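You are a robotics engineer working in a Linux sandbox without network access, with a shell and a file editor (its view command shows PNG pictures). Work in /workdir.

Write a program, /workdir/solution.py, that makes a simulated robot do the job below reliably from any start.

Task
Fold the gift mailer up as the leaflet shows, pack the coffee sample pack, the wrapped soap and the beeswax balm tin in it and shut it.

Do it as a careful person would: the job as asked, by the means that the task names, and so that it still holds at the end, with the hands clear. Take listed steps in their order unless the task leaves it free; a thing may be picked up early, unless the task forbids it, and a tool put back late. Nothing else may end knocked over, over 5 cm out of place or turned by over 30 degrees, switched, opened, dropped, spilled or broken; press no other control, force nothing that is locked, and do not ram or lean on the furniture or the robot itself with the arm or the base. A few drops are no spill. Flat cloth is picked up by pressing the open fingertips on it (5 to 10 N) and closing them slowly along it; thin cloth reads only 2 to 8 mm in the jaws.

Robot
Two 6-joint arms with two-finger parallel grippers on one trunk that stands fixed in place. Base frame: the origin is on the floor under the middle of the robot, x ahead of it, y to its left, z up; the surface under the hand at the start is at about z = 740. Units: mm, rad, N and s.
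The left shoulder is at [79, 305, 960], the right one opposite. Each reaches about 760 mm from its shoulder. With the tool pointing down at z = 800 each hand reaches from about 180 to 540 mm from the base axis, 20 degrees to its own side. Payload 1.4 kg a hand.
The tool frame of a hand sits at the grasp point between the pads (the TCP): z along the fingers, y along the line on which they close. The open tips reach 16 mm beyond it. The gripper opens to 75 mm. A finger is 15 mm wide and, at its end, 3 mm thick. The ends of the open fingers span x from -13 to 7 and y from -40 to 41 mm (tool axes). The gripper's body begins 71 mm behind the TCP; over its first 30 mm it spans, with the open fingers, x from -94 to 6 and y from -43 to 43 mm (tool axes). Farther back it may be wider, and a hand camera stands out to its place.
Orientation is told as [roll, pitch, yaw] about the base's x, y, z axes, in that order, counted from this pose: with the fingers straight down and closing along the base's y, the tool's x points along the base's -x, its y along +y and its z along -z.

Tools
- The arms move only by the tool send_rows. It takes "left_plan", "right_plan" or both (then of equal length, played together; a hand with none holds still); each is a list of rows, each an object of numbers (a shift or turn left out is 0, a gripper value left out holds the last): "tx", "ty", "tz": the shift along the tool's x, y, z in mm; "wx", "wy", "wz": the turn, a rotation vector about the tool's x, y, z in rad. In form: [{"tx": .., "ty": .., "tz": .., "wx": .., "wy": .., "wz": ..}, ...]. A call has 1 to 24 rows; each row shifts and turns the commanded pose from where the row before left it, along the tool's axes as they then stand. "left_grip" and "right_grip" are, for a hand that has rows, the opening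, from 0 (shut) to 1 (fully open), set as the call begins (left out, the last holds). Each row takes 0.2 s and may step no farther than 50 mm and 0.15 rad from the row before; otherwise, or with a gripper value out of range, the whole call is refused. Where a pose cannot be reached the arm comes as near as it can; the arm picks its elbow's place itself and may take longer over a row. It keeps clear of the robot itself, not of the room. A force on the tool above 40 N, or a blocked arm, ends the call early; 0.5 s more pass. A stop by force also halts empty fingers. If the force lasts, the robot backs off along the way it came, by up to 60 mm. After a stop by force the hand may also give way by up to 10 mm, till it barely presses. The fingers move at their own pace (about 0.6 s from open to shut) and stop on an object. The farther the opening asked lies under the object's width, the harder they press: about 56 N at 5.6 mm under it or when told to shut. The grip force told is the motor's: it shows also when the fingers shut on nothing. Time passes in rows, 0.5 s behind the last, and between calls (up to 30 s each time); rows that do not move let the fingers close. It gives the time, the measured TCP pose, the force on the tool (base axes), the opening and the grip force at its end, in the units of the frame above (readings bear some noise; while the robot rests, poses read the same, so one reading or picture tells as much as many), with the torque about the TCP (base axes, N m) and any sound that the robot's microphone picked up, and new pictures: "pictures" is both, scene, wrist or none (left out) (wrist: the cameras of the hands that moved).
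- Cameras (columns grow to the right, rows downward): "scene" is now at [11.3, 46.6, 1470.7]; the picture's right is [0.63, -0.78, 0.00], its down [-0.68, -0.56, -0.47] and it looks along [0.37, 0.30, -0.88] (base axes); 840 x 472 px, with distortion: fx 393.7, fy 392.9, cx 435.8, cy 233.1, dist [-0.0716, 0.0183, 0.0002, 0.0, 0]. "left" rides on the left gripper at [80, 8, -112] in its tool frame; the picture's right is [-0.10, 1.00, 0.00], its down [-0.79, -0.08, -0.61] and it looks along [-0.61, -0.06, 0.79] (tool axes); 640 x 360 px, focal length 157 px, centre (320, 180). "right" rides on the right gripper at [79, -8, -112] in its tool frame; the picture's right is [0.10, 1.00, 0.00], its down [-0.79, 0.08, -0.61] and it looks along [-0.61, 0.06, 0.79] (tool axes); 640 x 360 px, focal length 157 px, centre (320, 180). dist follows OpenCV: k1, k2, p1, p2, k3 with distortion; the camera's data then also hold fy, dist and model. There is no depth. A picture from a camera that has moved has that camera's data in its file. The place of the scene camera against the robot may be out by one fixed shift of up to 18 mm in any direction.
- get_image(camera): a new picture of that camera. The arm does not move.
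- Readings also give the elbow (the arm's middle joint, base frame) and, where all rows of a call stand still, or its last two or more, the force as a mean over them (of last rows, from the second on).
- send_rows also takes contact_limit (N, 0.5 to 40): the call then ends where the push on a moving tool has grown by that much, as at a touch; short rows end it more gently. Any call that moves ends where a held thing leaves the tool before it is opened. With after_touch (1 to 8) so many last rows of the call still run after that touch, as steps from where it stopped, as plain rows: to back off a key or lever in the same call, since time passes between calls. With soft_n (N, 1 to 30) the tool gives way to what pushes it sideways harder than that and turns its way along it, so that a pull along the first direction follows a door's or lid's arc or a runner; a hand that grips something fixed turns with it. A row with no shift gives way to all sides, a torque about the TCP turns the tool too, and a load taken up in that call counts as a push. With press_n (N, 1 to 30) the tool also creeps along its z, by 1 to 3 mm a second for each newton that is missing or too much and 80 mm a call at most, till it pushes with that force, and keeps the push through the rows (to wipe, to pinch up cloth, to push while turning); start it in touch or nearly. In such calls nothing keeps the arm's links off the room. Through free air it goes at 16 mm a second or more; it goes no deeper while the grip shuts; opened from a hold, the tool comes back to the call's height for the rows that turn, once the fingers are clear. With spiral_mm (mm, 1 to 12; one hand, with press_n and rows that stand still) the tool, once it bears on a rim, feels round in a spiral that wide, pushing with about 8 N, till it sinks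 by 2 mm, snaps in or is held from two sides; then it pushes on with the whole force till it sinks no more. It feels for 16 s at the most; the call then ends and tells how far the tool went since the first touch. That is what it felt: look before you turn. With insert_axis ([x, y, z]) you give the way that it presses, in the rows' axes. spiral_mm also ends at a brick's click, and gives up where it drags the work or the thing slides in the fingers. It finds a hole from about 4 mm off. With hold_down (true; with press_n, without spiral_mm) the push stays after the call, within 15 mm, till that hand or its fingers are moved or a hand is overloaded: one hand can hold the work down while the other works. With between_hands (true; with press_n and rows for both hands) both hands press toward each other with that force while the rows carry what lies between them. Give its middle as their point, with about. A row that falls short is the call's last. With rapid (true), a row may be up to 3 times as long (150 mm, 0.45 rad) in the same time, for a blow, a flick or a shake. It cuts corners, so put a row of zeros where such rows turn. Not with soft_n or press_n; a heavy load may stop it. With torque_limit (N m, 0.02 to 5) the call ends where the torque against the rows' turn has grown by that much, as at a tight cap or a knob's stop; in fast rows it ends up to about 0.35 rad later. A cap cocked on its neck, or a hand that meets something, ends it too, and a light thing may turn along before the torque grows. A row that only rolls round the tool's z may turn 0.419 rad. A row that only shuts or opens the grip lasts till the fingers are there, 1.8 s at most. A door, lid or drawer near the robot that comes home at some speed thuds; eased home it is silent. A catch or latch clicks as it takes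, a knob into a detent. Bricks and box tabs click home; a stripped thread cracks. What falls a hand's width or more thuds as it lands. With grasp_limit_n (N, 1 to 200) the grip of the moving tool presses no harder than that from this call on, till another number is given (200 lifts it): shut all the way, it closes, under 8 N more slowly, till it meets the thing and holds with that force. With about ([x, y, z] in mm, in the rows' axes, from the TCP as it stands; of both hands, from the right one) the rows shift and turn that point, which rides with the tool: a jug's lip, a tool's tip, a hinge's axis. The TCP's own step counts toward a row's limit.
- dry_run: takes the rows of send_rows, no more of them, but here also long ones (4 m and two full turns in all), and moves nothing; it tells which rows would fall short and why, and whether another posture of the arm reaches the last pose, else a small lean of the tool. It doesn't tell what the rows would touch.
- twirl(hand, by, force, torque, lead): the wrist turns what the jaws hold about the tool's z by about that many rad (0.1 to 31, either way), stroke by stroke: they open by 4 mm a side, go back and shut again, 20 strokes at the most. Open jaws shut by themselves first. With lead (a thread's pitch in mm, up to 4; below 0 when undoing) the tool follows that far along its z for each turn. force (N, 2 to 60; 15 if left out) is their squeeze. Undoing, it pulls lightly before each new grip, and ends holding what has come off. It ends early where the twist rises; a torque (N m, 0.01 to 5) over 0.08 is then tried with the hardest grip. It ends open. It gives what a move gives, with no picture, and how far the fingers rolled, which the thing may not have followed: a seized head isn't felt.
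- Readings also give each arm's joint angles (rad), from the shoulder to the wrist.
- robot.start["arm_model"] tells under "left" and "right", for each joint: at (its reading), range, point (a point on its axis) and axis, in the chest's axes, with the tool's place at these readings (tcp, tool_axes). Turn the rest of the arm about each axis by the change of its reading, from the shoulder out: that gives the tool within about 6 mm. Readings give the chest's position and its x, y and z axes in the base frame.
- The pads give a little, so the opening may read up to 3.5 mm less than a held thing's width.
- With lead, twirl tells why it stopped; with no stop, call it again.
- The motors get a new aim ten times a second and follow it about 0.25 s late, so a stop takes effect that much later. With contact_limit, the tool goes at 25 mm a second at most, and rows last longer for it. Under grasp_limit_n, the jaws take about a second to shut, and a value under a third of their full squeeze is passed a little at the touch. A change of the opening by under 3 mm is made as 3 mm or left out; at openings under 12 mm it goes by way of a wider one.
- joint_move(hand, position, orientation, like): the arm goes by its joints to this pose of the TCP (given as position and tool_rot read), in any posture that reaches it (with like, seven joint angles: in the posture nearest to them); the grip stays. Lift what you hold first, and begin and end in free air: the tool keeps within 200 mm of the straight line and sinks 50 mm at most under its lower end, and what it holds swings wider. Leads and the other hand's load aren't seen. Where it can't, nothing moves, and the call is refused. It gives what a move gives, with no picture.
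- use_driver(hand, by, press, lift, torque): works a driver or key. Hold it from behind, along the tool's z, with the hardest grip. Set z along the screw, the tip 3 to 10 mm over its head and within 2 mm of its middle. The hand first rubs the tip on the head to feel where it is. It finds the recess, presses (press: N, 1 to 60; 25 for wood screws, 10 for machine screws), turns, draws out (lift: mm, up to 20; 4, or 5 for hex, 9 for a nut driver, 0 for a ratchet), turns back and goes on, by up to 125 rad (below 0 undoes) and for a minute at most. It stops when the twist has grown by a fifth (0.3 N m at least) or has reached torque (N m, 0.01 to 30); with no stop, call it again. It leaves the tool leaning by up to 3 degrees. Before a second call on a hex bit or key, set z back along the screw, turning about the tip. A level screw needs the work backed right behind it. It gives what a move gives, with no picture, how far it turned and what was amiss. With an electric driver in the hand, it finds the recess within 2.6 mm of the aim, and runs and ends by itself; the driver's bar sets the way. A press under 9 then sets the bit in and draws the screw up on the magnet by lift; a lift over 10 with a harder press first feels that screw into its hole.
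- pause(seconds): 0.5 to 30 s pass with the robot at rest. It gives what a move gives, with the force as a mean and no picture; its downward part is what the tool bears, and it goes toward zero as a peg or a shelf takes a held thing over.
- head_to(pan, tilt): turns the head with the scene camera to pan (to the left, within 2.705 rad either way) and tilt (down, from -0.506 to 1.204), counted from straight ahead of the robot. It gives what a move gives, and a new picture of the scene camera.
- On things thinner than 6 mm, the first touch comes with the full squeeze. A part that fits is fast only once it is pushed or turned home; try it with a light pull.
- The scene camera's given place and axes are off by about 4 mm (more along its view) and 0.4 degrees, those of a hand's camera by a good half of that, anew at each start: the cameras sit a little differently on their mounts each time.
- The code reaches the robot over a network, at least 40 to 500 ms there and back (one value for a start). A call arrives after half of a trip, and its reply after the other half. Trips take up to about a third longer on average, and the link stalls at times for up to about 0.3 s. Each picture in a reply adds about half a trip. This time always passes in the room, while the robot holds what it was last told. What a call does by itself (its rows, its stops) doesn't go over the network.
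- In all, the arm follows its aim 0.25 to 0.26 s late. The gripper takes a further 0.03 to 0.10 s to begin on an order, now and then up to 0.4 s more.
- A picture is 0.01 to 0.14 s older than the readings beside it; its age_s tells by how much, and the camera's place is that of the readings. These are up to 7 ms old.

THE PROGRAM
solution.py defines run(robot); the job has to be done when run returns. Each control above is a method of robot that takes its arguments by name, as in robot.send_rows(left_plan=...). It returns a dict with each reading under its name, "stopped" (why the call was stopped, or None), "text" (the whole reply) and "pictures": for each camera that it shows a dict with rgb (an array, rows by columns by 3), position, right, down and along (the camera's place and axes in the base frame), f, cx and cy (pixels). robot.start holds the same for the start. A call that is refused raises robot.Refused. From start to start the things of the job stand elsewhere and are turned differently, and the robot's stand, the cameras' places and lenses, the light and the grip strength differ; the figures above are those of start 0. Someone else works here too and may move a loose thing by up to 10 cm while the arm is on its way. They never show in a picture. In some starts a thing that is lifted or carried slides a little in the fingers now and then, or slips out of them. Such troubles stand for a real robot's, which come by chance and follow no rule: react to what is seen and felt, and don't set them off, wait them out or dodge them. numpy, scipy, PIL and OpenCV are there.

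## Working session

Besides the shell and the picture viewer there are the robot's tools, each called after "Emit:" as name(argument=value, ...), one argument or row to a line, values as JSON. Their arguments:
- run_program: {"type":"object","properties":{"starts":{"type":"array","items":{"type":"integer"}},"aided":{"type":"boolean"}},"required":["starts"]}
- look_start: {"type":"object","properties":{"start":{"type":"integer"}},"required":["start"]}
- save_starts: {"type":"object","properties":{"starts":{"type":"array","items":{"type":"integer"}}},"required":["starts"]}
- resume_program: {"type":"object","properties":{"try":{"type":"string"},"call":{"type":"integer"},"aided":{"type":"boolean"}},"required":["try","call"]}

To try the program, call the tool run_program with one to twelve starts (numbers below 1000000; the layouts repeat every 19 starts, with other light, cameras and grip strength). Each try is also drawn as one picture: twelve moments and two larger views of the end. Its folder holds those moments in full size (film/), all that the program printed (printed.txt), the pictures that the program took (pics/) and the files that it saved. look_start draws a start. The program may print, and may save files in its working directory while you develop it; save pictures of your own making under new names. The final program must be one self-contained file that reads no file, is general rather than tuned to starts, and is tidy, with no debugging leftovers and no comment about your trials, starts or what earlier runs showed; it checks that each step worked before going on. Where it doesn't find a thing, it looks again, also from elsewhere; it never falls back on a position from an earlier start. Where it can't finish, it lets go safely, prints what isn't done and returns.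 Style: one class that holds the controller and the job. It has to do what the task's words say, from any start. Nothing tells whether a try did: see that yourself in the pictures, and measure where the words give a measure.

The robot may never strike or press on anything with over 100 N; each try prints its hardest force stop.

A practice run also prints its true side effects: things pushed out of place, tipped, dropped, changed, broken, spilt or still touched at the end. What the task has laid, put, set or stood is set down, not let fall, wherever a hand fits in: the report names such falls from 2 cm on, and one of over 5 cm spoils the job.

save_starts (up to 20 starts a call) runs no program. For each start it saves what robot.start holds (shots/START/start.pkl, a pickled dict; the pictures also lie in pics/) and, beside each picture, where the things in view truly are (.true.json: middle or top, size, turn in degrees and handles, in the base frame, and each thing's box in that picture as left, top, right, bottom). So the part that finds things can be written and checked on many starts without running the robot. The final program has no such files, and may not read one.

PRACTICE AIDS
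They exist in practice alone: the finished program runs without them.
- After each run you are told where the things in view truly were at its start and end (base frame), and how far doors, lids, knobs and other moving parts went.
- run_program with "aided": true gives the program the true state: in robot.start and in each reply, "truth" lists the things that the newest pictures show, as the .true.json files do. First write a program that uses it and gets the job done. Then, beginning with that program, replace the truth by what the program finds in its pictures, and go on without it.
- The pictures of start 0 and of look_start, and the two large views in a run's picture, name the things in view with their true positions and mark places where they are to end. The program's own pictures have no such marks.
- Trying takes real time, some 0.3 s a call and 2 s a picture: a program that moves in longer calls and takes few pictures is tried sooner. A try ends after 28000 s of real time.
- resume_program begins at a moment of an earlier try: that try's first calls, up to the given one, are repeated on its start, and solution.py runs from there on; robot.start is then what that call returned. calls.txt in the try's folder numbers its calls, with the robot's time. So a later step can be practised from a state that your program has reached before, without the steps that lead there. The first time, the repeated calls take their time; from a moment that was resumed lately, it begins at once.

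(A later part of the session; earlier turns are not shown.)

```bash
cd /workdir; ls runs | tail -20; for s in 1 2; do echo ---- $s; cat runs/085_start$s/dev.txt | cut -c1-220; done
```

```text
080_start11
080_start2
080_start3
080_start4
080_start5
080_start6
080_start7
080_start8
080_start9
081_start1
081_start5
082_start5
083_start5
084_start5
085_start1
085_start12
085_start16
085_start2
085_start3
085_start8
---- 1
 look 8 l r s 0.99 box [ 327.  201. -147.] err [0.4 8.4 0.5] 
drag {'left': array([-8.5, 23.7,  0. ]), 'right': array([-0.2, -8.8, -0. ])} {'left': array([ 0.6, -3.6, -6. ]), 'right': array([-1.5,  3.3, -6. ])}
drag {'left': array([-7.5, 23.6,  0. ]), 'right': array([ 0.5, -8.2, -0. ])} {'left': array([ 0.1, -2.1, -6. ]), 'right': array([-1.2,  1.8, -6. ])}
drag {'left': array([-7.3, 19.1,  0. ]), 'right': array([ 2.5, -5.3, -0. ])} {'left': array([-0.2, -0.7, -6. ]), 'right': array([-0.8,  0.5, -6. ])}
drag to [332.1 209.2 -92.4] got [331.6 207.2 -89.1]
 survey 17 0.99 box [ 351.  213. -119.] err [0.5 9.4 0.4]  
 look 21 l r s 0.99 box [ 351.  213. -119.] err [-2.4  8.4  0.3] 
drag {'left': array([10.3, 19. ,  0. ]), 'right': array([11.2, 45.8,  0. ])} {'left': array([-0.4, -3.6, -6. ]), 'right': array([ 0.7,  3.5, -6. ])}
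drag {'left': array([10.4, 18.3,  0. ]), 'right': array([ -5.1, -18.6,  -0. ])} {'left': array([ 0.1, -2.2, -6. ]), 'right': array([ 0.9,  5. , -6. ])}
drag {'left': array([ 9.3, 17.1,  0. ]), 'right': array([ -6.2, -17.4,   0. ])} {'left': array([ 0.7, -0.8, -6. ]), 'right': array([ 0.7,  3.5, -6. ])}
drag to [346.2 191.7 -55.8] got [345.  188.5 -50. ]
 survey 30 0.99 box [318. 201. -92.] err [-2.2  7.9 -0.1]  
 look 34 l r s 0.99 box [318. 201. -92.] err [-2.5  7.7  0. ] 
drag {'left': array([15.7, 18.8,  0. ]), 'right': array([ 2.3, 14.2,  0. ])} {'left': array([-1.3, -3.4, -6. ]), 'right': array([ 1.3,  3.4, -6. ])}
drag {'left': array([14.5, 17.4,  0. ]), 'right': array([ -6.8, -17.6,  -0. ])} {'left': array([-0.5, -2.1, -6. ]), 'right': array([ 1.5,  4.9, -6. ])}
drag {'left': array([14.3, 16.5,  0. ]), 'right': array([ -6.2, -14.3,   0. ])} {'left': array([ 0.3, -0.8, -6. ]), 'right': array([ 1.1,  3.4, -6. ])}
drag to [343.4 188.1 -42.6] got [341.6 185.1 -36.9]
 survey 43 0.98 box [315. 187. -61.] err [-1.8  7.9  0.1]  
 look 47 l r s 1.00 box [315. 187. -61.] err [-2.7  7.3  0.5] 
drag {'left': array([18.3, 13. ,  0. ]), 'right': array([-9.6, -3.3,  0. ])} {'left': array([-2.9, -2.1, -6. ]), 'right': array([ 2.7,  2.4, -6. ])}
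drag {'left': array([17.1, 12.5,  0. ]), 'right': array([-8.5, -3.5,  0. ])} {'left': array([-1.7, -1.3, -6. ]), 'right': array([ 1.3,  1.7, -6. ])}
drag {'left': array([16.7, 12.4,  0. ]), 'right': array([-5.2, -4.1,  0. ])} {'left': array([-0.4, -0.5, -6. ]), 'right': array([ 0.1,  0.9, -6. ])}
drag to [353.5 173.5 -27. ] got [351.8 170.3 -21.6]
 survey 56 0.99 box [333. 169. -35.] err [-1.9  7.9  0.1]  
 look 60 l r s 0.99 box [333. 169. -35.] err [-2.5  7.7 -0. ] 
drag {'left': array([23.3,  1.9,  0. ]), 'right': array([-8.4,  0.7, -0. ])} {'left': array([-3.6, -0.3, -6. ]), 'right': array([ 3.5,  0.9, -6. ])}
drag {'left': array([22.9,  2.3,  0. ]), 'right': array([-7.2,  0.2, -0. ])} {'left': array([-2.1, -0.3, -6. ]), 'right': array([ 2. ,  0.8, -6. ])}
drag {'left': array([21.9,  1.7,  0. ]), 'right': array([-6.2, -0.6,  0. ])} {'left': array([-0.6, -0.1, -6. ]), 'right': array([ 0.7,  0.6, -6. ])}
drag to [375. 174.   7.] got [372.2 173.5  12.4]
 survey 69 0.99 box [347. 166. -13.] err [-1.9  7.3  0.4]  
 look 73 l r s 0.99 box [347. 166. -13.] err [-2.6  6.8  0.4] 
drag {'left': array([21. , -0.4,  0. ]), 'right': array([-7.7,  4.1,  0. ])} {'left': array([-3.6,  0.3, -6. ]), 'right': array([ 3.6,  0.1, -6. ])}
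drag {'left': array([19.5, -0.3,  0. ]), 'right': array([-7.8,  3.6,  0. ])} {'left': array([-2.1,  0. , -6. ]), 'right': array([ 2.4,  0.6, -6. ])}
drag {'left': array([18.7,  0.2,  0. ]), 'right': array([-5.4,  0.7,  0. ])} {'left': array([-0.6, -0.2, -6. ]), 'right': array([ 1.2,  1.1, -6. ])}
drag to [375. 174.   7.] got [373.6 173.1  11.9]
 survey 82 0.99 box [360. 166.   0.] err [-2.   7.   0.2]  
 look 84 l 1.00 box [360. 166.   0.] err [-4.   5.2  0.5] 
tips [-31.  -40.   -0.8] [ -31.2 -107.6   -4.5]
edge 52.7 46.4 15.0
Trying again to prise up the front wall: the edge of the front wall is not in the fingers.
 survey 96 0.99 box [360. 177.   0.] err [-4.7  5.4  0.2]  
 look 100 l r s 0.99 box [360. 177.  -0.] err [-5.3  5.5  0.4] 
drag {'left': array([6.4, 3.9, 0. ]), 'right': array([-0.7, 10. ,  0. ])} {'left': array([-1.9, -3.1, -6. ]), 'right': array([ 3.4, -1.2, -6. ])}
drag {'left': array([6. , 3.5, 0. ]), 'right': array([-0.8,  9.1,  0. ])} {'left': array([-1.2, -2.3, -6. ]), 'right': array([ 3.4,  0.3, -6. ])}
drag {'left': array([5.3, 2.9, 0. ]), 'right': array([-3.6,  5.6,  0. ])} {'left': array([-0.5, -1.6, -6. ]), 'right': array([ 3.4,  1.8, -6. ])}
drag to [375. 174.   7.] got [376.7 169.5   8.9]
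 survey 108 0.98 box [371. 170.   4.] err [-4.4  5.   0.3]  
 look 110 l 0.99 box [371. 170.   4.] err [-4.8  4.3  0.7] 
tips [-31.5 -39.5   0.3] [ -31.6 -107.1   -3.6]
edge 52.7 45.4 14.4
Trying again to prise up the front wall: the edge of the front wall is not in the fingers.
 survey 122 0.98 box [370. 184.   3.] err [-4.9  4.9  0.9]  
 look 126 l r s 0.99 box [370. 184.   3.] err [-5.9  4.8  0.6] 
drag {'left': array([3.1, 2. , 0. ]), 'right': array([-3.1, 13.4,  0. ])} {'left': array([-0.6, -3.6, -6. ]), 'right': array([ 2.3, -2.8, -6. ])}
drag {'left': array([3., 2., 0.]), 'right': array([-3. , 12.6,  0. ])} {'left': array([-0.2, -3.2, -6. ]), 'right': array([ 2.1, -1.3, -6. ])}
drag {'left': array([2.9, 1.8, 0. ]), 'right': array([-1.9, 11.1,  0. ])} {'left': array([ 0.1, -2.8, -6. ]), 'right': array([ 1.9,  0.2, -6. ])}
drag to [375. 174.   7.] got [376.  168.4   8. ]
 survey 135 0.98 box [378. 172.   6.] err [-5.6  5.   0. ]  
 look 137 l 1.00 box [378. 172.   6.] err [-5.7  4.2  0.6] 
tips [-30.6 -39.6   0.5] [ -30.7 -107.2   -3.1]
edge 52.7 45.7 16.3
Trying again to prise up the front wall: the edge of the front wall is not in the fingers.
 survey 149 0.98 box [377. 181.   5.] err [-5.2  4.5  0.7]  
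 look 151 l 1.00 box [377. 181.   5.] err [-5.6  4.4  0.7] 
tips [-31.2 -39.8   0.7] [ -31.7 -107.4   -3. ]
edge 52.7 47.2 13.9
 look 162 l 1.00 box [377. 180.   5.] err [-6.2  4.4  0.5] fw=25(22)
 survey 166 0.99 box [377. 180.   5.] err [-5.4  4.7  0.8] fw=25 
== checkpoint 1 166 box [377. 180.   5.] err [-5.4  4.7  0.8] fw=25
 look 168 l 0.99 box [377. 180.   5.] err [-6.2  4.4  0.6] 
tips [-21.2 190.6   0.9] [-21.2 252.4  -2.2]
edge 46.89999999999998 43.2 13.2
 look 178 l 0.99 box [377. 183.   5.] err [-6.9  5.   0.8] tf=25(20)
 survey 182 0.99 box [377. 183.   5.] err [-4.8  4.4  0.6] fw=25 tf=25 
== checkpoint 2 182 box [377. 183.   5.] err [-4.8  4.4  0.6] fw=25 tf=25
 look 184 l 0.99 box [377. 183.   5.] err [-5.9  4.9  0.8] 
 look 188 r 0.99 box [377. 183.   5.] err [-6.   4.2  0.4] 
 look 195 l 0.96 box [377. 184.   5.] err [-5.3  3.7  0.9] lfe=-2(-5) rfe=-2(-8)
 survey 209 0.97 box [368. 203.  15.] err [-4.5  5.2  0.4] fw=82 bw=75 tf=26 
== checkpoint 3 209 box [368. 203.  15.] err [-4.5  5.2  0.4] fw=82 bw=75 tf=26
 look 212 l 0.99 box [368. 203.  15.] err [-5.2  4.8  0.9] 
 survey 222 0.60 box [416. 210. -84.] err [  -2.8    5.8 -179.9] tf=26 
 look 225 l 0.23 box [ 348.  248. -115.] err [  65.1  -32.5 -148.7] tilt 47 bw=66(75) tf=53(24)
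Trying again to fold in the right ears: the mailer does not show where it should be.
 survey 231 0.41 box [ 365.  242. -119.] err [ 20.3 -39.    1. ] tilt 67 fw=80 
NOT DONE the mailer is not to be seen
---- 2
 look 7 l r s 0.99 box [ 369.  198. -104.] err [-10.6   1.8  -0.3] 
drag {'left': array([ 8.2, 13.3,  0. ]), 'right': array([1.4, 0.6, 0. ])} {'left': array([-0.8, -3.5, -6. ]), 'right': array([ 1. ,  3.4, -6. ])}
drag {'left': array([ 7.9, 12. ,  0. ]), 'right': array([-3.3, -6.6,  0. ])} {'left': array([-0.3, -2.1, -6. ]), 'right': array([ 1.2,  3.6, -6. ])}
drag {'left': array([ 7.9, 11.1,  0. ]), 'right': array([-2.6, -6.7,  0. ])} {'left': array([ 0.2, -0.7, -6. ]), 'right': array([ 0.7,  2.2, -6. ])}
drag to [360.9 179.4 -48.4] got [357.  178.6 -45.1]
 survey 16 0.98 box [337. 187. -77.] err [-10.8   1.1  -0.4]  
 look 20 l r s 0.99 box [337. 187. -77.] err [-11.3   0.8  -0.5] 
!! 23 ['stopped in row 13 (left hand): the force on the tool passed its limit at 40 N (the readings are from after the']
drag {'left': array([12.5, 10.2,  0. ]), 'right': array([-2.1, -2.9,  0. ])} {'left': array([-2.9, -2.2, -6. ]), 'right': array([ 1.3,  3.4, -6. ])}
drag {'left': array([11.7,  9.8,  0. ]), 'right': array([-1.5, -3.5,  0. ])} {'left': array([-1.7, -1.3, -6. ]), 'right': array([ 0.9,  2.6, -6. ])}
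drag {'left': array([10.6,  8.9,  0. ]), 'right': array([-1.1, -3.3,  0. ])} {'left': array([-0.5, -0.4, -6. ]), 'right': array([ 0.6,  1.7, -6. ])}
drag to [341.6 180.6 -33.1] got [337.6 178.  -30. ]
 survey 30 0.99 box [341. 185. -49.] err [-10.8   0.8  -0.1]  
 look 34 l r s 0.99 box [341. 185. -49.] err [-11.8  -0.5  -0.4] 
drag {'left': array([14.4,  1.7,  0. ]), 'right': array([-3.1,  2. ,  0. ])} {'left': array([-3.5, -0.9, -6. ]), 'right': array([ 3.5,  1. , -6. ])}
drag {'left': array([13.4,  1. ,  0. ]), 'right': array([-2.8,  1.5,  0. ])} {'left': array([-2. , -0.8, -6. ]), 'right': array([ 3. ,  1.2, -6. ])}
drag {'left': array([12.3,  1.7,  0. ]), 'right': array([-1.6, -0.6,  0. ])} {'left': array([-0.5, -0.8, -6. ]), 'right': array([ 2.5,  1.4, -6. ])}
drag to [375. 174.   7.] got [372.9 173.4   9.7]
 survey 43 0.98 box [346. 171. -13.] err [-11.1  -0.8   0.1]  
 look 47 l r s 1.00 box [346. 171. -13.] err [-12.4  -1.4  -0.2] 
drag {'left': array([13.5, -0.2,  0. ]), 'right': array([-3. ,  4.1,  0. ])} {'left': array([-3.6,  0.5, -6. ]), 'right': array([ 3.5,  0.7, -6. ])}
drag {'left': array([11.6, -0.3,  0. ]), 'right': array([-2.4,  2.4,  0. ])} {'left': array([-2.1,  0.3, -6. ]), 'right': array([ 3.1,  1.3, -6. ])}
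drag {'left': array([11., -0.,  0.]), 'right': array([-2.6,  2.8,  0. ])} {'left': array([-0.7,  0.1, -6. ]), 'right': array([ 2.8,  1.6, -6. ])}
drag to [375. 174.   7.] got [373.3 172.7   9.5]
 survey 56 0.98 box [350. 172.  -4.] err [-11.5  -1.2  -0.3]  
 look 60 l r s 1.00 box [350. 172.  -4.] err [-12.5  -1.5  -0.4] 
drag {'left': array([ 4.5, -5.2,  0. ]), 'right': array([-4.6,  5.6,  0. ])} {'left': array([-0.9,  3.5, -6. ]), 'right': array([ 3.6, -0. , -6. ])}
drag {'left': array([ 4.5, -4.5,  0. ]), 'right': array([-4.2,  4.8,  0. ])} {'left': array([-0.3,  2.4, -6. ]), 'right': array([ 2.9,  0.8, -6. ])}
drag to [375. 174.   7.] got [377.  173.6   9. ]
 survey 67 0.98 box [364. 179.   0.] err [-11.6  -1.8   0.1]  
 look 71 l r s 1.00 box [364. 179.   0.] err [-12.2  -1.9  -0.1] 
drag {'left': array([11.5,  2.1,  0. ]), 'right': array([1.4, 8.2, 0. ])} {'left': array([-2.6, -2.5, -6. ]), 'right': array([ 3.5, -0.6, -6. ])}
drag {'left': array([10.2,  1.9,  0. ]), 'right': array([-9.9, -1.4,  0. ])} {'left': array([-1.3, -2.2, -6. ]), 'right': array([ 3.9,  0.8, -6. ])}
drag {'left': array([9.4, 1.9, 0. ]), 'right': array([-9.2, -2.3,  0. ])} {'left': array([-0.1, -1.9, -6. ]), 'right': array([ 2.4,  0.4, -6. ])}
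drag to [375. 174.   7.] got [378.7 173.7  10.7]
 survey 80 0.99 box [372. 176.   4.] err [-12.   -1.6  -0.3]  
 look 82 l 0.99 box [372. 176.   4.] err [-13.7  -2.2   0.1] 
tips [-32.1 -40.6   1.2] [ -31.9 -108.2   -2.3]
edge 52.7 49.2 15.4
 look 93 l 1.00 box [372. 173.   4.] err [-14.1  -1.5  -0.3] 
 survey 97 0.99 box [372. 173.   4.] err [-13.   -1.5  -0. ] fw=25 
== checkpoint 1 97 box [372. 173.   4.] err [-13.   -1.5  -0. ] fw=25
 look 101 l r s 0.99 box [372. 173.   4.] err [-14.1  -2.   -0.5] 
drag {'left': array([-0.8, -4. , -0. ]), 'right': array([-6.6,  8.2,  0. ])} {'left': array([ 3.2,  1.7, -6. ]), 'right': array([ 3.6, -0.6, -6. ])}
drag {'left': array([-1.2, -3.2, -0. ]), 'right': array([-7.7,  8.8,  0. ])} {'left': array([ 3.1,  0.9, -6. ]), 'right': array([ 2.7,  0.7, -6. ])}
drag {'left': array([-1.6, -2.2, -0. ]), 'right': array([-5.2,  6.4,  0. ])} {'left': array([ 3.1,  0.3, -6. ]), 'right': array([ 1.8,  1.9, -6. ])}
drag to [375. 174.   7.] got [380.9 173.3   8.2]
 survey 110 0.98 box [386. 177.   5.] err [-12.9  -2.6   0.4] fw=25 
 look 112 l 0.99 box [386. 177.   5.] err [-13.4  -3.    0. ] 
tips [-22.7 191.1   2.2] [-23.  252.9  -0.8]
edge 46.89999999999998 45.3 15.9
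 look 123 l 0.99 box [386. 180.   5.] err [-14.5  -2.    0.2] tf=25(22)
 survey 127 0.99 box [386. 180.   5.] err [-12.5  -3.    0.3] fw=25 tf=25 
== checkpoint 2 127 box [386. 180.   5.] err [-12.5  -3.    0.3] fw=25 tf=25
 look 129 l 1.00 box [386. 180.   5.] err [-14.6  -1.7   0.1] 
 look 133 r 0.99 box [386. 180.   5.] err [-14.5  -2.5  -0.2] 
 look 140 l 0.98 box [386. 180.   5.] err [-14.2  -3.9   0. ] lfe=-2(-6) rfe=-2(-7)
 survey 154 0.98 box [380. 191.  13.] err [-12.1  -1.5  -0.3] fw=83 bw=76 tf=26 
== checkpoint 3 154 box [380. 191.  13.] err [-12.1  -1.5  -0.3] fw=83 bw=76 tf=26
 look 157 l 0.99 box [380. 191.  13.] err [-12.9  -1.8  -0.1] 
 survey 167 0.99 box [418. 205. -83.] err [-13.2  -1.4  -0.2] tf=26 
 look 169 l 0.99 box [418. 205. -83.] err [-13.4  -1.6  -0.2] 
 look 173 r 0.98 box [418. 205. -83.] err [-13.1  -1.4  -0.5] 
 look 180 r 0.89 box [418. 205. -83.] err [-12.4  -2.1  -0.2] 
 survey 190 0.79 box [422. 213. -78.] err [-13.6  -2.6  -0. ] tf=26 rfe=76 
 look 193 l 0.64 box [422. 213. -78.] err [-15.4  -2.1  -0.3] fw=79(82) bw=67(76)
 survey 203 0.84 box [419. 204. -82.] err [-14.   -1.8  -0.6] tf=26 
 look 205 l 0.93 box [418. 204. -83.] err [-13.7  -2.4  -0.2] bw=67(76)
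 look 210 r 0.66 box [418. 204. -82.] err [-13.3  -1.9  -0.4] bw=67(76) rbe=13(9)
 survey 220 0.75 box [418. 205. -82.] err [-13.8  -1.8  -0.5] tf=26 rfe=76 
 look 222 l 0.90 box [418. 205. -82.] err [-14.1  -2.2  -0.4] bw=60(76)
 look 227 r 0.60 box [418. 205. -82.] err [-9.9 -1.9 -0.9] bw=60(76)
 survey 237 0.75 box [419. 205. -82.] err [-13.6  -2.   -0.3] tf=26 rfe=73 
 look 239 l 0.88 box [419. 205. -82.] err [-14.2  -2.2  -0.2] bw=60(75)
 look 244 r 0.66 box [419. 205. -82.] err [-13.3  -2.2  -0.2] bw=60(75)
 survey 254 0.75 box [419. 205. -82.] err [-13.7  -1.9  -0.3] tf=26 rfe=70 
NOT DONE could not fold in the right ears
```

```bash
cd /workdir && for s in 3 8; do echo ---- $s; grep -v "^drag {" runs/085_start$s/dev.txt | cut -c1-170; done
```

```text
---- 3
 look 7 l r s 0.99 box [430. 204. 165.] err [ 3.3 -0.5  0.9] 
drag to [432.8 196.1 110.2] got [439.  196.4 108.1]
 survey 16 0.98 box [416. 208. 135.] err [ 2.6 -0.7  0.4]  
 look 20 l r s 0.98 box [416. 208. 135.] err [1.6 1.3 0.3] 
drag to [423.7 188.1  90.5] got [425.6 189.8  88.7]
 survey 29 0.98 box [371. 214. 125.] err [1.3 0.8 0.2]  
 look 33 l r s 0.99 box [371. 214. 125.] err [1.1 0.8 0.2] 
!! 36 ['stopped in row 14 (right hand): the force on the tool passed its limit at 40 N (the readings are from after th']
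drag to [390.  180.2  66.1] got [398.6 180.3  62.7]
 survey 43 0.98 box [379. 184. 102.] err [1.3 1.3 0.1]  
 look 47 l r s 0.99 box [379. 184. 102.] err [1.  1.4 0.3] 
drag to [381.5 166.1  54.6] got [388.  164.1  51.2]
 survey 56 0.98 box [375. 168.  72.] err [1.5 1.2 0.1]  
 look 60 l r s 0.99 box [375. 168.  72.] err [1.7 1.7 0.4] 
drag to [382.9 163.1  37.9] got [384.5 164.3  35.5]
 survey 69 0.99 box [378. 162.  48.] err [1.8 1.8 1. ]  
 look 73 l r s 0.98 box [377. 162.  48.] err [2.  2.4 0.6] 
drag to [375. 174.   7.] got [373.4 176.    4.7]
 survey 80 0.95 box [360. 179.  27.] err [1.5 1.9 0.4]  
 look 84 l r s 0.99 box [360. 179.  27.] err [1.9 2.5 0.5] 
drag to [375. 174.   7.] got [374.3 175.1   4.4]
 survey 93 0.96 box [365. 176.  16.] err [1.7 2.5 0.2]  
 look 97 l r s 0.98 box [365. 176.  16.] err [1.7 2.7 0.3] 
drag to [375. 174.   7.] got [374.5 172.7   4.7]
 survey 106 0.97 box [369. 173.  11.] err [ 1.2  1.9 -0.1]  
 look 108 l 0.99 box [369. 173.  10.] err [-0.5  1.6  0.7] 
tips [-28.3 -42.1   0.8] [ -28.6 -109.7   -2.5]
edge 52.7 49.0 15.1
 look 118 l 0.99 box [369. 170.  11.] err [-1.   2.2  0.6] fw=25(21)
 survey 122 0.99 box [369. 170.  11.] err [1.9 3.1 0.7] fw=25 
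== checkpoint 1 122 box [369. 170.  11.] err [1.9 3.1 0.7] fw=25
 look 124 l 0.99 box [369. 170.  11.] err [1.4 2.6 0.5] 
tips [-17.6 190.    1.7] [-17.8 251.8  -1.4]
edge 46.89999999999998 47.3 15.7
 look 134 l 0.99 box [368. 173.  11.] err [2.3 3.6 0.2] tf=25(20)
 survey 138 0.98 box [368. 173.  11.] err [1.9 2.1 0.2] fw=25 tf=25 
== checkpoint 2 138 box [368. 173.  11.] err [1.9 2.1 0.2] fw=25 tf=25
 look 140 l 0.99 box [368. 173.  11.] err [0.3 3.4 0. ] 
 look 144 r 1.00 box [368. 173.  11.] err [ 0.4  4.3 -0. ] 
 look 152 l 0.96 box [368. 173.  11.] err [1.3 4.3 0.6] 
 survey 166 0.99 box [364. 192.  15.] err [ 1.5  4.7 -0.2] fw=84 bw=78 tf=25 
== checkpoint 3 166 box [364. 192.  15.] err [ 1.5  4.7 -0.2] fw=84 bw=78 tf=25
 look 169 l 0.98 box [364. 192.  15.] err [0.5 3.8 0.5] 
 survey 180 0.99 box [408. 196. -83.] err [ 1.3  4.3 -0.1] tf=25 
 look 182 l 0.99 box [408. 196. -83.] err [1.2 4.1 0.1] 
 look 186 r 0.99 box [408. 196. -83.] err [ 1.6  5.4 -0.2] 
 look 193 r 0.99 box [408. 196. -83.] err [2.8 5.3 0.1] 
 survey 204 0.97 box [408. 197. -83.] err [ 1.7  3.5 -0.3] tf=25 rfe=78 
== checkpoint 4 204 box [408. 197. -83.] err [ 1.7  3.5 -0.3] tf=25 rfe=78
 look 206 r 0.97 box [408. 197. -84.] err [ 1.9  4.6 -0.2] bw=75(78)
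 look 210 l 0.96 box [408. 197. -84.] err [1.5 4.1 0.1] 
 look 216 l 0.90 box [408. 197. -84.] err [ 3.8  5.3 -0.3] 
 survey 226 0.85 box [408. 197. -83.] err [ 2.2  3.3 -0.5] tf=25 lfe=85 lbe=82 rfe=78 
== checkpoint 5 226 box [408. 197. -83.] err [ 2.2  3.3 -0.5] tf=25 lfe=85 lbe=82 rfe=78
 look 228 r 0.92 box [408. 197. -84.] err [3.  3.5 0.3] bw=72(78)
 look 239 l 0.99 box [412. 196. -84.] err [ 0.1  5.3 -0.7] 
 look 245 l 0.98 box [414. 193. -86.] err [-1.1  6.3 -0.3] lwt=5(0) liw=4(0)
!! 259 ['stopped in row 3 (left hand): the held thing left the tool; the commanded pose is now the measured one']
!! 260 ['stopped in row 3 (left hand): the held thing left the tool; the commanded pose is now the measured one']
!! 261 ['heard: click']
lock [-84.7   4.9   9.1] 9.4 5.2
 survey 272 0.99 box [416. 194. -87.] err [ 2.2  5.3 -0.1] tf=25 low=90 lwt=80 liw=99 rfe=78 
== checkpoint 6 272 box [416. 194. -87.] err [ 2.2  5.3 -0.1] tf=25 low=90 lwt=80 liw=99 rfe=78
 look 274 l 0.97 box [416. 194. -87.] err [ 3.5  5.1 -0.1] 
 look 283 r 1.00 box [416. 196. -86.] err [ 4.   6.6 -0.1] 
 look 290 r 1.00 box [415. 198. -86.] err [ 1.5  7.5 -0.3] row=10(15) rwt=6(-0) riw=5(0)
!! 304 ['heard: click']
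lock [86.9  4.8  5.1] 9.5 3.7
 survey 315 0.99 box [413. 197. -86.] err [ 2.4  4.7 -0. ] tf=25 low=90 lwt=80 liw=99 row=90 rwt=82 riw=98 
== checkpoint 7 315 box [413. 197. -86.] err [ 2.4  4.7 -0. ] tf=25 low=90 lwt=80 liw=99 row=90 rwt=82 riw=98
 look 318 l 0.97 box [413. 197. -86.] err [2.4 4.3 0.3] 
 survey 328 0.99 box [402.  97. -81.] err [2.4 4.6 0.1] fw=90 bw=90 tf=25 rfe=89 row=90 rwt=82 riw=98 
locate coffee sample pack scene 0.88 [205.6 125.7  25. ] 96.07773385569422
locate coffee sample pack right 0.86 [205.5 124.7  25. ] 99.07773385569422
grip right 36 [205.5 124.7  12. ] 43.2 25.9
 look 353 r s 0.98 box [402.  97. -81.] err [ 1.8  5.3 -0.4] 
 survey 364 0.98 box [398. 100. -84.] err [ 2.8  4.8 -0.1] fw=90 bw=90 tf=25 rfe=89 row=90 rwt=82 riw=98 
locate coffee sample pack scene 0.74 [-43.8   4.9  19.7] 93.27224270519375
== checkpoint 8 366 box [398. 100. -84.] err [ 2.8  5.  -0.3] lwt=80
locate wrapped soap scene 0.82 [215.7  59.1  25. ] 189.27224270519375
locate wrapped soap right 0.9 [225.8  59.1  25. ] 186.27224270519375
grip right 36 [225.8  59.1  10.1] 35.4 21.3
 look 389 r s 0.97 box [398. 100. -84.] err [ 2.4  5.  -0.4] 
 survey 399 0.98 box [398. 100. -84.] err [ 2.8  4.5 -0.1] fw=90 bw=90 tf=25 rfe=89 row=90 rwt=82 riw=98 
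locate wrapped soap scene 0.86 [48.5  9.4 19.7] 84.28079257957775
== checkpoint 9 401 box [398. 100. -84.] err [ 2.8  4.5 -0.3] lwt=80
locate beeswax balm tin scene 0.93 [225.7 -16.1  25. ] 84.28079257957775
locate beeswax balm tin right 0.87 [235.8 -15.1  25. ] 84.28079257957775
grip right 36 [234.8 -15.   11.1] 38.1 21.9
 look 422 r s 0.98 box [398. 100. -84.] err [ 2.4  4.4 -0.4] 
 survey 432 0.99 box [403. 103. -87.] err [2.6 4.4 0.1] fw=90 bw=90 tf=25 rfe=89 row=90 rwt=82 riw=98 
locate beeswax balm tin scene 0.86 [ 1.5  1.2 19.7] 87.19974782702015
== checkpoint 10 434 box [403. 103. -87.] err [ 2.6  4.7 -0.2] lwt=80
 look 437 l 0.96 box [403. 103. -87.] err [ 2.6  4.4 -0.2] 
 survey 447 0.98 box [400.  96. -81.] err [2.6 4.3 0.1] fw=91 bw=90 tf=25 lwt=80 row=90 rwt=82 riw=98 
 look 449 l 0.99 box [400.  96. -81.] err [ 2.7  4.5 -0.2] 
 look 458 r 0.99 box [397.  97. -81.] err [ 5.8  0.3 -0. ] 
wing True
 survey 484 0.98 box [396.  95. -81.] err [2.4 4.7 0.3] fw=90 bw=90 tf=25 lwt=80 rlw=87 row=90 rwt=82 riw=98 
== checkpoint 11 484 box [396.  95. -81.] err [2.4 4.7 0.3] fw=90 bw=90 tf=25 lwt=80 rlw=87 row=90 rwt=82 riw=98
 look 486 l 0.99 box [396.  95. -81.] err [ 2.9  4.2 -0. ] 
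 look 495 r 0.99 box [391.  96. -81.] err [5.4 4.2 0.2] 
tuck True
 survey 519 0.99 box [390.  96. -82.] err [2.2 4.4 0.3] fw=90 bw=91 tf=72 lwt=80 rlw=87 row=90 rwt=82 riw=98 
== checkpoint 12 519 box [390.  96. -82.] err [2.2 4.4 0.3] fw=90 bw=91 tf=72 lwt=80 rlw=87 row=90 rwt=82 riw=98
 look 522 l 0.97 box [390.  96. -81.] err [1.2 4.5 0.5] 
 survey 533 0.99 box [399.  96. -81.] err [2.5 4.6 0.2] fw=90 bw=90 tf=72 lwt=80 rlw=87 row=90 rwt=82 riw=98 
 look 535 r 0.99 box [399.  96. -81.] err [3.1 5.1 0.2] 
 look 542 l 0.99 box [398.  97. -81.] err [ 0.6  7.8 -0.7] 
wing True
 survey 569 0.99 box [395. 100. -82.] err [ 2.   4.7 -0. ] fw=90 bw=90 tf=71 llw=90 lwt=80 rlw=87 row=90 rwt=82 riw=98 
== checkpoint 13 569 box [395. 100. -82.] err [ 2.   4.7 -0. ] fw=90 bw=90 tf=71 llw=90 lwt=80 rlw=87 row=90 rwt=82 riw=98
 look 571 l 0.95 box [395. 100. -82.] err [1.1 4.4 0. ] rlw=87(84)
 look 577 r 0.99 box [395. 100. -82.] err [1.  5.8 0.4] rlw=87(84)
!! 594 ['stopped in row 1 (right hand): the held thing left the tool; the commanded pose is now the measured one']
!! 597 ['stopped in row 1 (right hand): the held thing left the tool; the commanded pose is now the measured one']
down True
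 survey 614 0.98  fw=89 bw=91 l=91(95) tf=88 llw=90 low=90 lwt=95(82) liw=84(98) rlw=89(84) row=90 rwt=82 riw=98 
== checkpoint 14 614  fw=89 bw=91 l=91(95) tf=88 llw=90 low=90 lwt=95(82) liw=84(98) rlw=89(84) row=90 rwt=82 riw=98
DONE 614 973.8
---- 8
 look 8 l r s 0.99 box [ 394.  220. -130.] err [ 5.  -1.1  0.3] 
drag to [370.7 205.3 -82.2] got [376.4 207.  -78.5]
 survey 17 0.98 box [ 353.  203. -103.] err [ 5.7 -1.2  0.6]  
 look 21 l r s 0.99 box [ 353.  203. -102.] err [ 3.9 -1.4 -0.1] 
drag to [359.7 182.7 -47.7] got [360.1 181.  -47.3]
 survey 27 0.98 box [344. 195. -69.] err [ 4.1 -1.7  0.4]  
 look 31 l r s 0.99 box [344. 195. -69.] err [ 2.5 -1.6  0.2] 
drag to [354.  170.7 -30.8] got [358.4 170.5 -30.2]
 survey 37 0.98 box [345. 180. -40.] err [ 2.1 -1.2  0. ]  
 look 41 l r s 0.99 box [345. 180. -40.] err [ 1.7 -1.6 -0.1] 
drag to [375. 174.   7.] got [380.7 176.3   6.8]
 survey 47 0.97 box [343. 176. -15.] err [ 2.5 -1.8  0.1]  
 look 51 l r s 0.99 box [343. 176. -15.] err [ 1.  -2.  -0.2] 
drag to [375. 174.   7.] got [380.3 174.    7.2]
 survey 57 0.96 box [347. 177.  -5.] err [ 2.  -2.1 -0.5]  
 look 61 l r s 0.99 box [347. 177.  -5.] err [ 1.1 -1.8 -0. ] 
drag to [375. 174.   7.] got [374.5 173.3   6. ]
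 survey 67 0.97 box [360. 177.   1.] err [ 1.4 -1.8 -0.1]  
 look 69 l 1.00 box [360. 177.   1.] err [-3.  -1.3  0.1] 
tips [-29.3 -42.5   6. ] [ -29.6 -110.1    3.4]
edge 52.7 52.8 14.6
 look 80 l 0.98 box [360. 175.   1.] err [-3.4 -1.6 -0.3] fw=25(22)
 survey 84 0.98 box [360. 175.   1.] err [-2.4 -0.5 -0.1] fw=25 
== checkpoint 1 84 box [360. 175.   1.] err [-2.4 -0.5 -0.1] fw=25
 look 88 l r s 0.99 box [360. 175.   1.] err [-2.7  0.1 -0.6] 
drag to [375. 174.   7.] got [371.8 172.6   5.9]
 survey 94 0.97 box [362. 175.   2.] err [-2.4 -1.1 -0.4] fw=25 
 look 98 l r s 0.98 box [362. 175.   2.] err [-2.5 -0.8 -0.5] 
drag to [375. 174.   7.] got [375.1 172.5   6.7]
 survey 104 0.95 box [365. 175.   3.] err [-2.3 -1.2 -0.5] fw=25 
 look 106 l 1.00 box [365. 175.   3.] err [-3.2 -1.  -0.5] 
tips [-21.2 191.9   5. ] [-21.2 253.7   2.5]
edge 46.89999999999998 48.6 13.8
 look 116 l 1.00 box [364. 178.   3.] err [-3.4 -0.6 -0.4] 
 survey 120 0.98 box [364. 178.   3.] err [-2.6 -1.7 -0.6] fw=25 tf=26 
== checkpoint 2 120 box [364. 178.   3.] err [-2.6 -1.7 -0.6] fw=25 tf=26
 look 122 l 1.00 box [364. 178.   3.] err [-4.3 -1.7 -0.4] 
 look 126 r 0.98 box [364. 178.   3.] err [-4.5 -1.6 -0.6] 
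 look 133 l 0.99 box [364. 178.   3.] err [-3.7 -3.5 -0.6] 
 survey 147 0.96 box [356. 178.  14.] err [-3.  -0.1 -0.1] fw=85 bw=50 tf=26 
 look 150 l 0.96 box [356. 178.  15.] err [-2.6 -0.6 -0.8] 
 survey 160 0.96 box [376. 180.   8.] err [-4.9 -0.5 -0.8] fw=82 bw=48 tf=26 
 look 162 l 0.92 box [376. 180.   8.] err [-4.8 -0.8 -0.4] 
 look 166 r 0.99 box [376. 180.   8.] err [-4.4 -0.  -0.2] bw=43(49)
 look 173 l 0.78 box [376. 180.   8.] err [-5.9 -1.3  0.4] bw=37(49) l=-2(3) tf=22(26) lfe=-13(-8) rfe=-13(-8)
 survey 188 0.98 box [372. 186.   9.] err [-3.  -0.1 -1. ] fw=86 bw=78 tf=22 lfe=-6 rfe=-6(-2) 
== checkpoint 3 188 box [372. 186.   9.] err [-3.  -0.1 -1. ] fw=86 bw=78 tf=22 lfe=-6 rfe=-6(-2)
 look 191 l 0.97 box [372. 186.   9.] err [-3.6 -0.4 -0.5] rfe=-6(-2)
 survey 202 0.99 box [411. 208. -83.] err [-3.2 -1.1 -0.5] tf=22 lfe=-6 rfe=-6 
 look 204 l 0.92 box [411. 208. -83.] err [-2.5 -1.2 -0.6] 
 look 208 r 0.97 box [411. 208. -83.] err [-2.5 -1.2 -1. ] 
 look 215 r 0.97 box [411. 208. -83.] err [-2.5 -2.4 -0.6] 
 survey 226 0.73 box [412. 208. -83.] err [-3.4 -1.3 -0.4] tf=22 lfe=-6 
 look 228 l 0.80 box [412. 208. -83.] err [-2.9 -1.8 -0.5] bw=64(78)
 look 233 r 0.62 box [412. 208. -83.] err [-2.5 -1.7 -0.6] bw=64(78) rbe=68(64)
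 survey 244 0.74 box [412. 209. -83.] err [-3.4 -1.4 -0.3] tf=22 lfe=-6 rfe=82 
 look 246 l 0.77 box [412. 209. -82.] err [-3.6 -1.7 -0.7] bw=60(78) rbe=69(66)
 look 251 r 0.59 box [412. 209. -82.] err [-3.6 -1.7 -0.7] bw=60(78) rbe=69(66)
Trying again to fold in the right ears: the mailer does not show where it should be.
 survey 259 0.72 box [412. 209. -83.] err [-3.4 -1.4 -0.3] tf=22 lfe=-6 rfe=82 
 look 261 l 0.72 box [412. 209. -82.] err [-3.4 -1.5 -0.7] bw=60(78) rbe=69(65)
 look 266 r 0.58 box [412. 209. -82.] err [-3.4 -1.5 -0.7] bw=60(78) rbe=69(65)
Trying again to fold in the right ears: the mailer does not show where it should be.
 survey 274 0.72 box [412. 209. -83.] err [-3.9 -1.3 -0.3] tf=22 lfe=-6 rfe=82 
NOT DONE could not fold in the right ears
```

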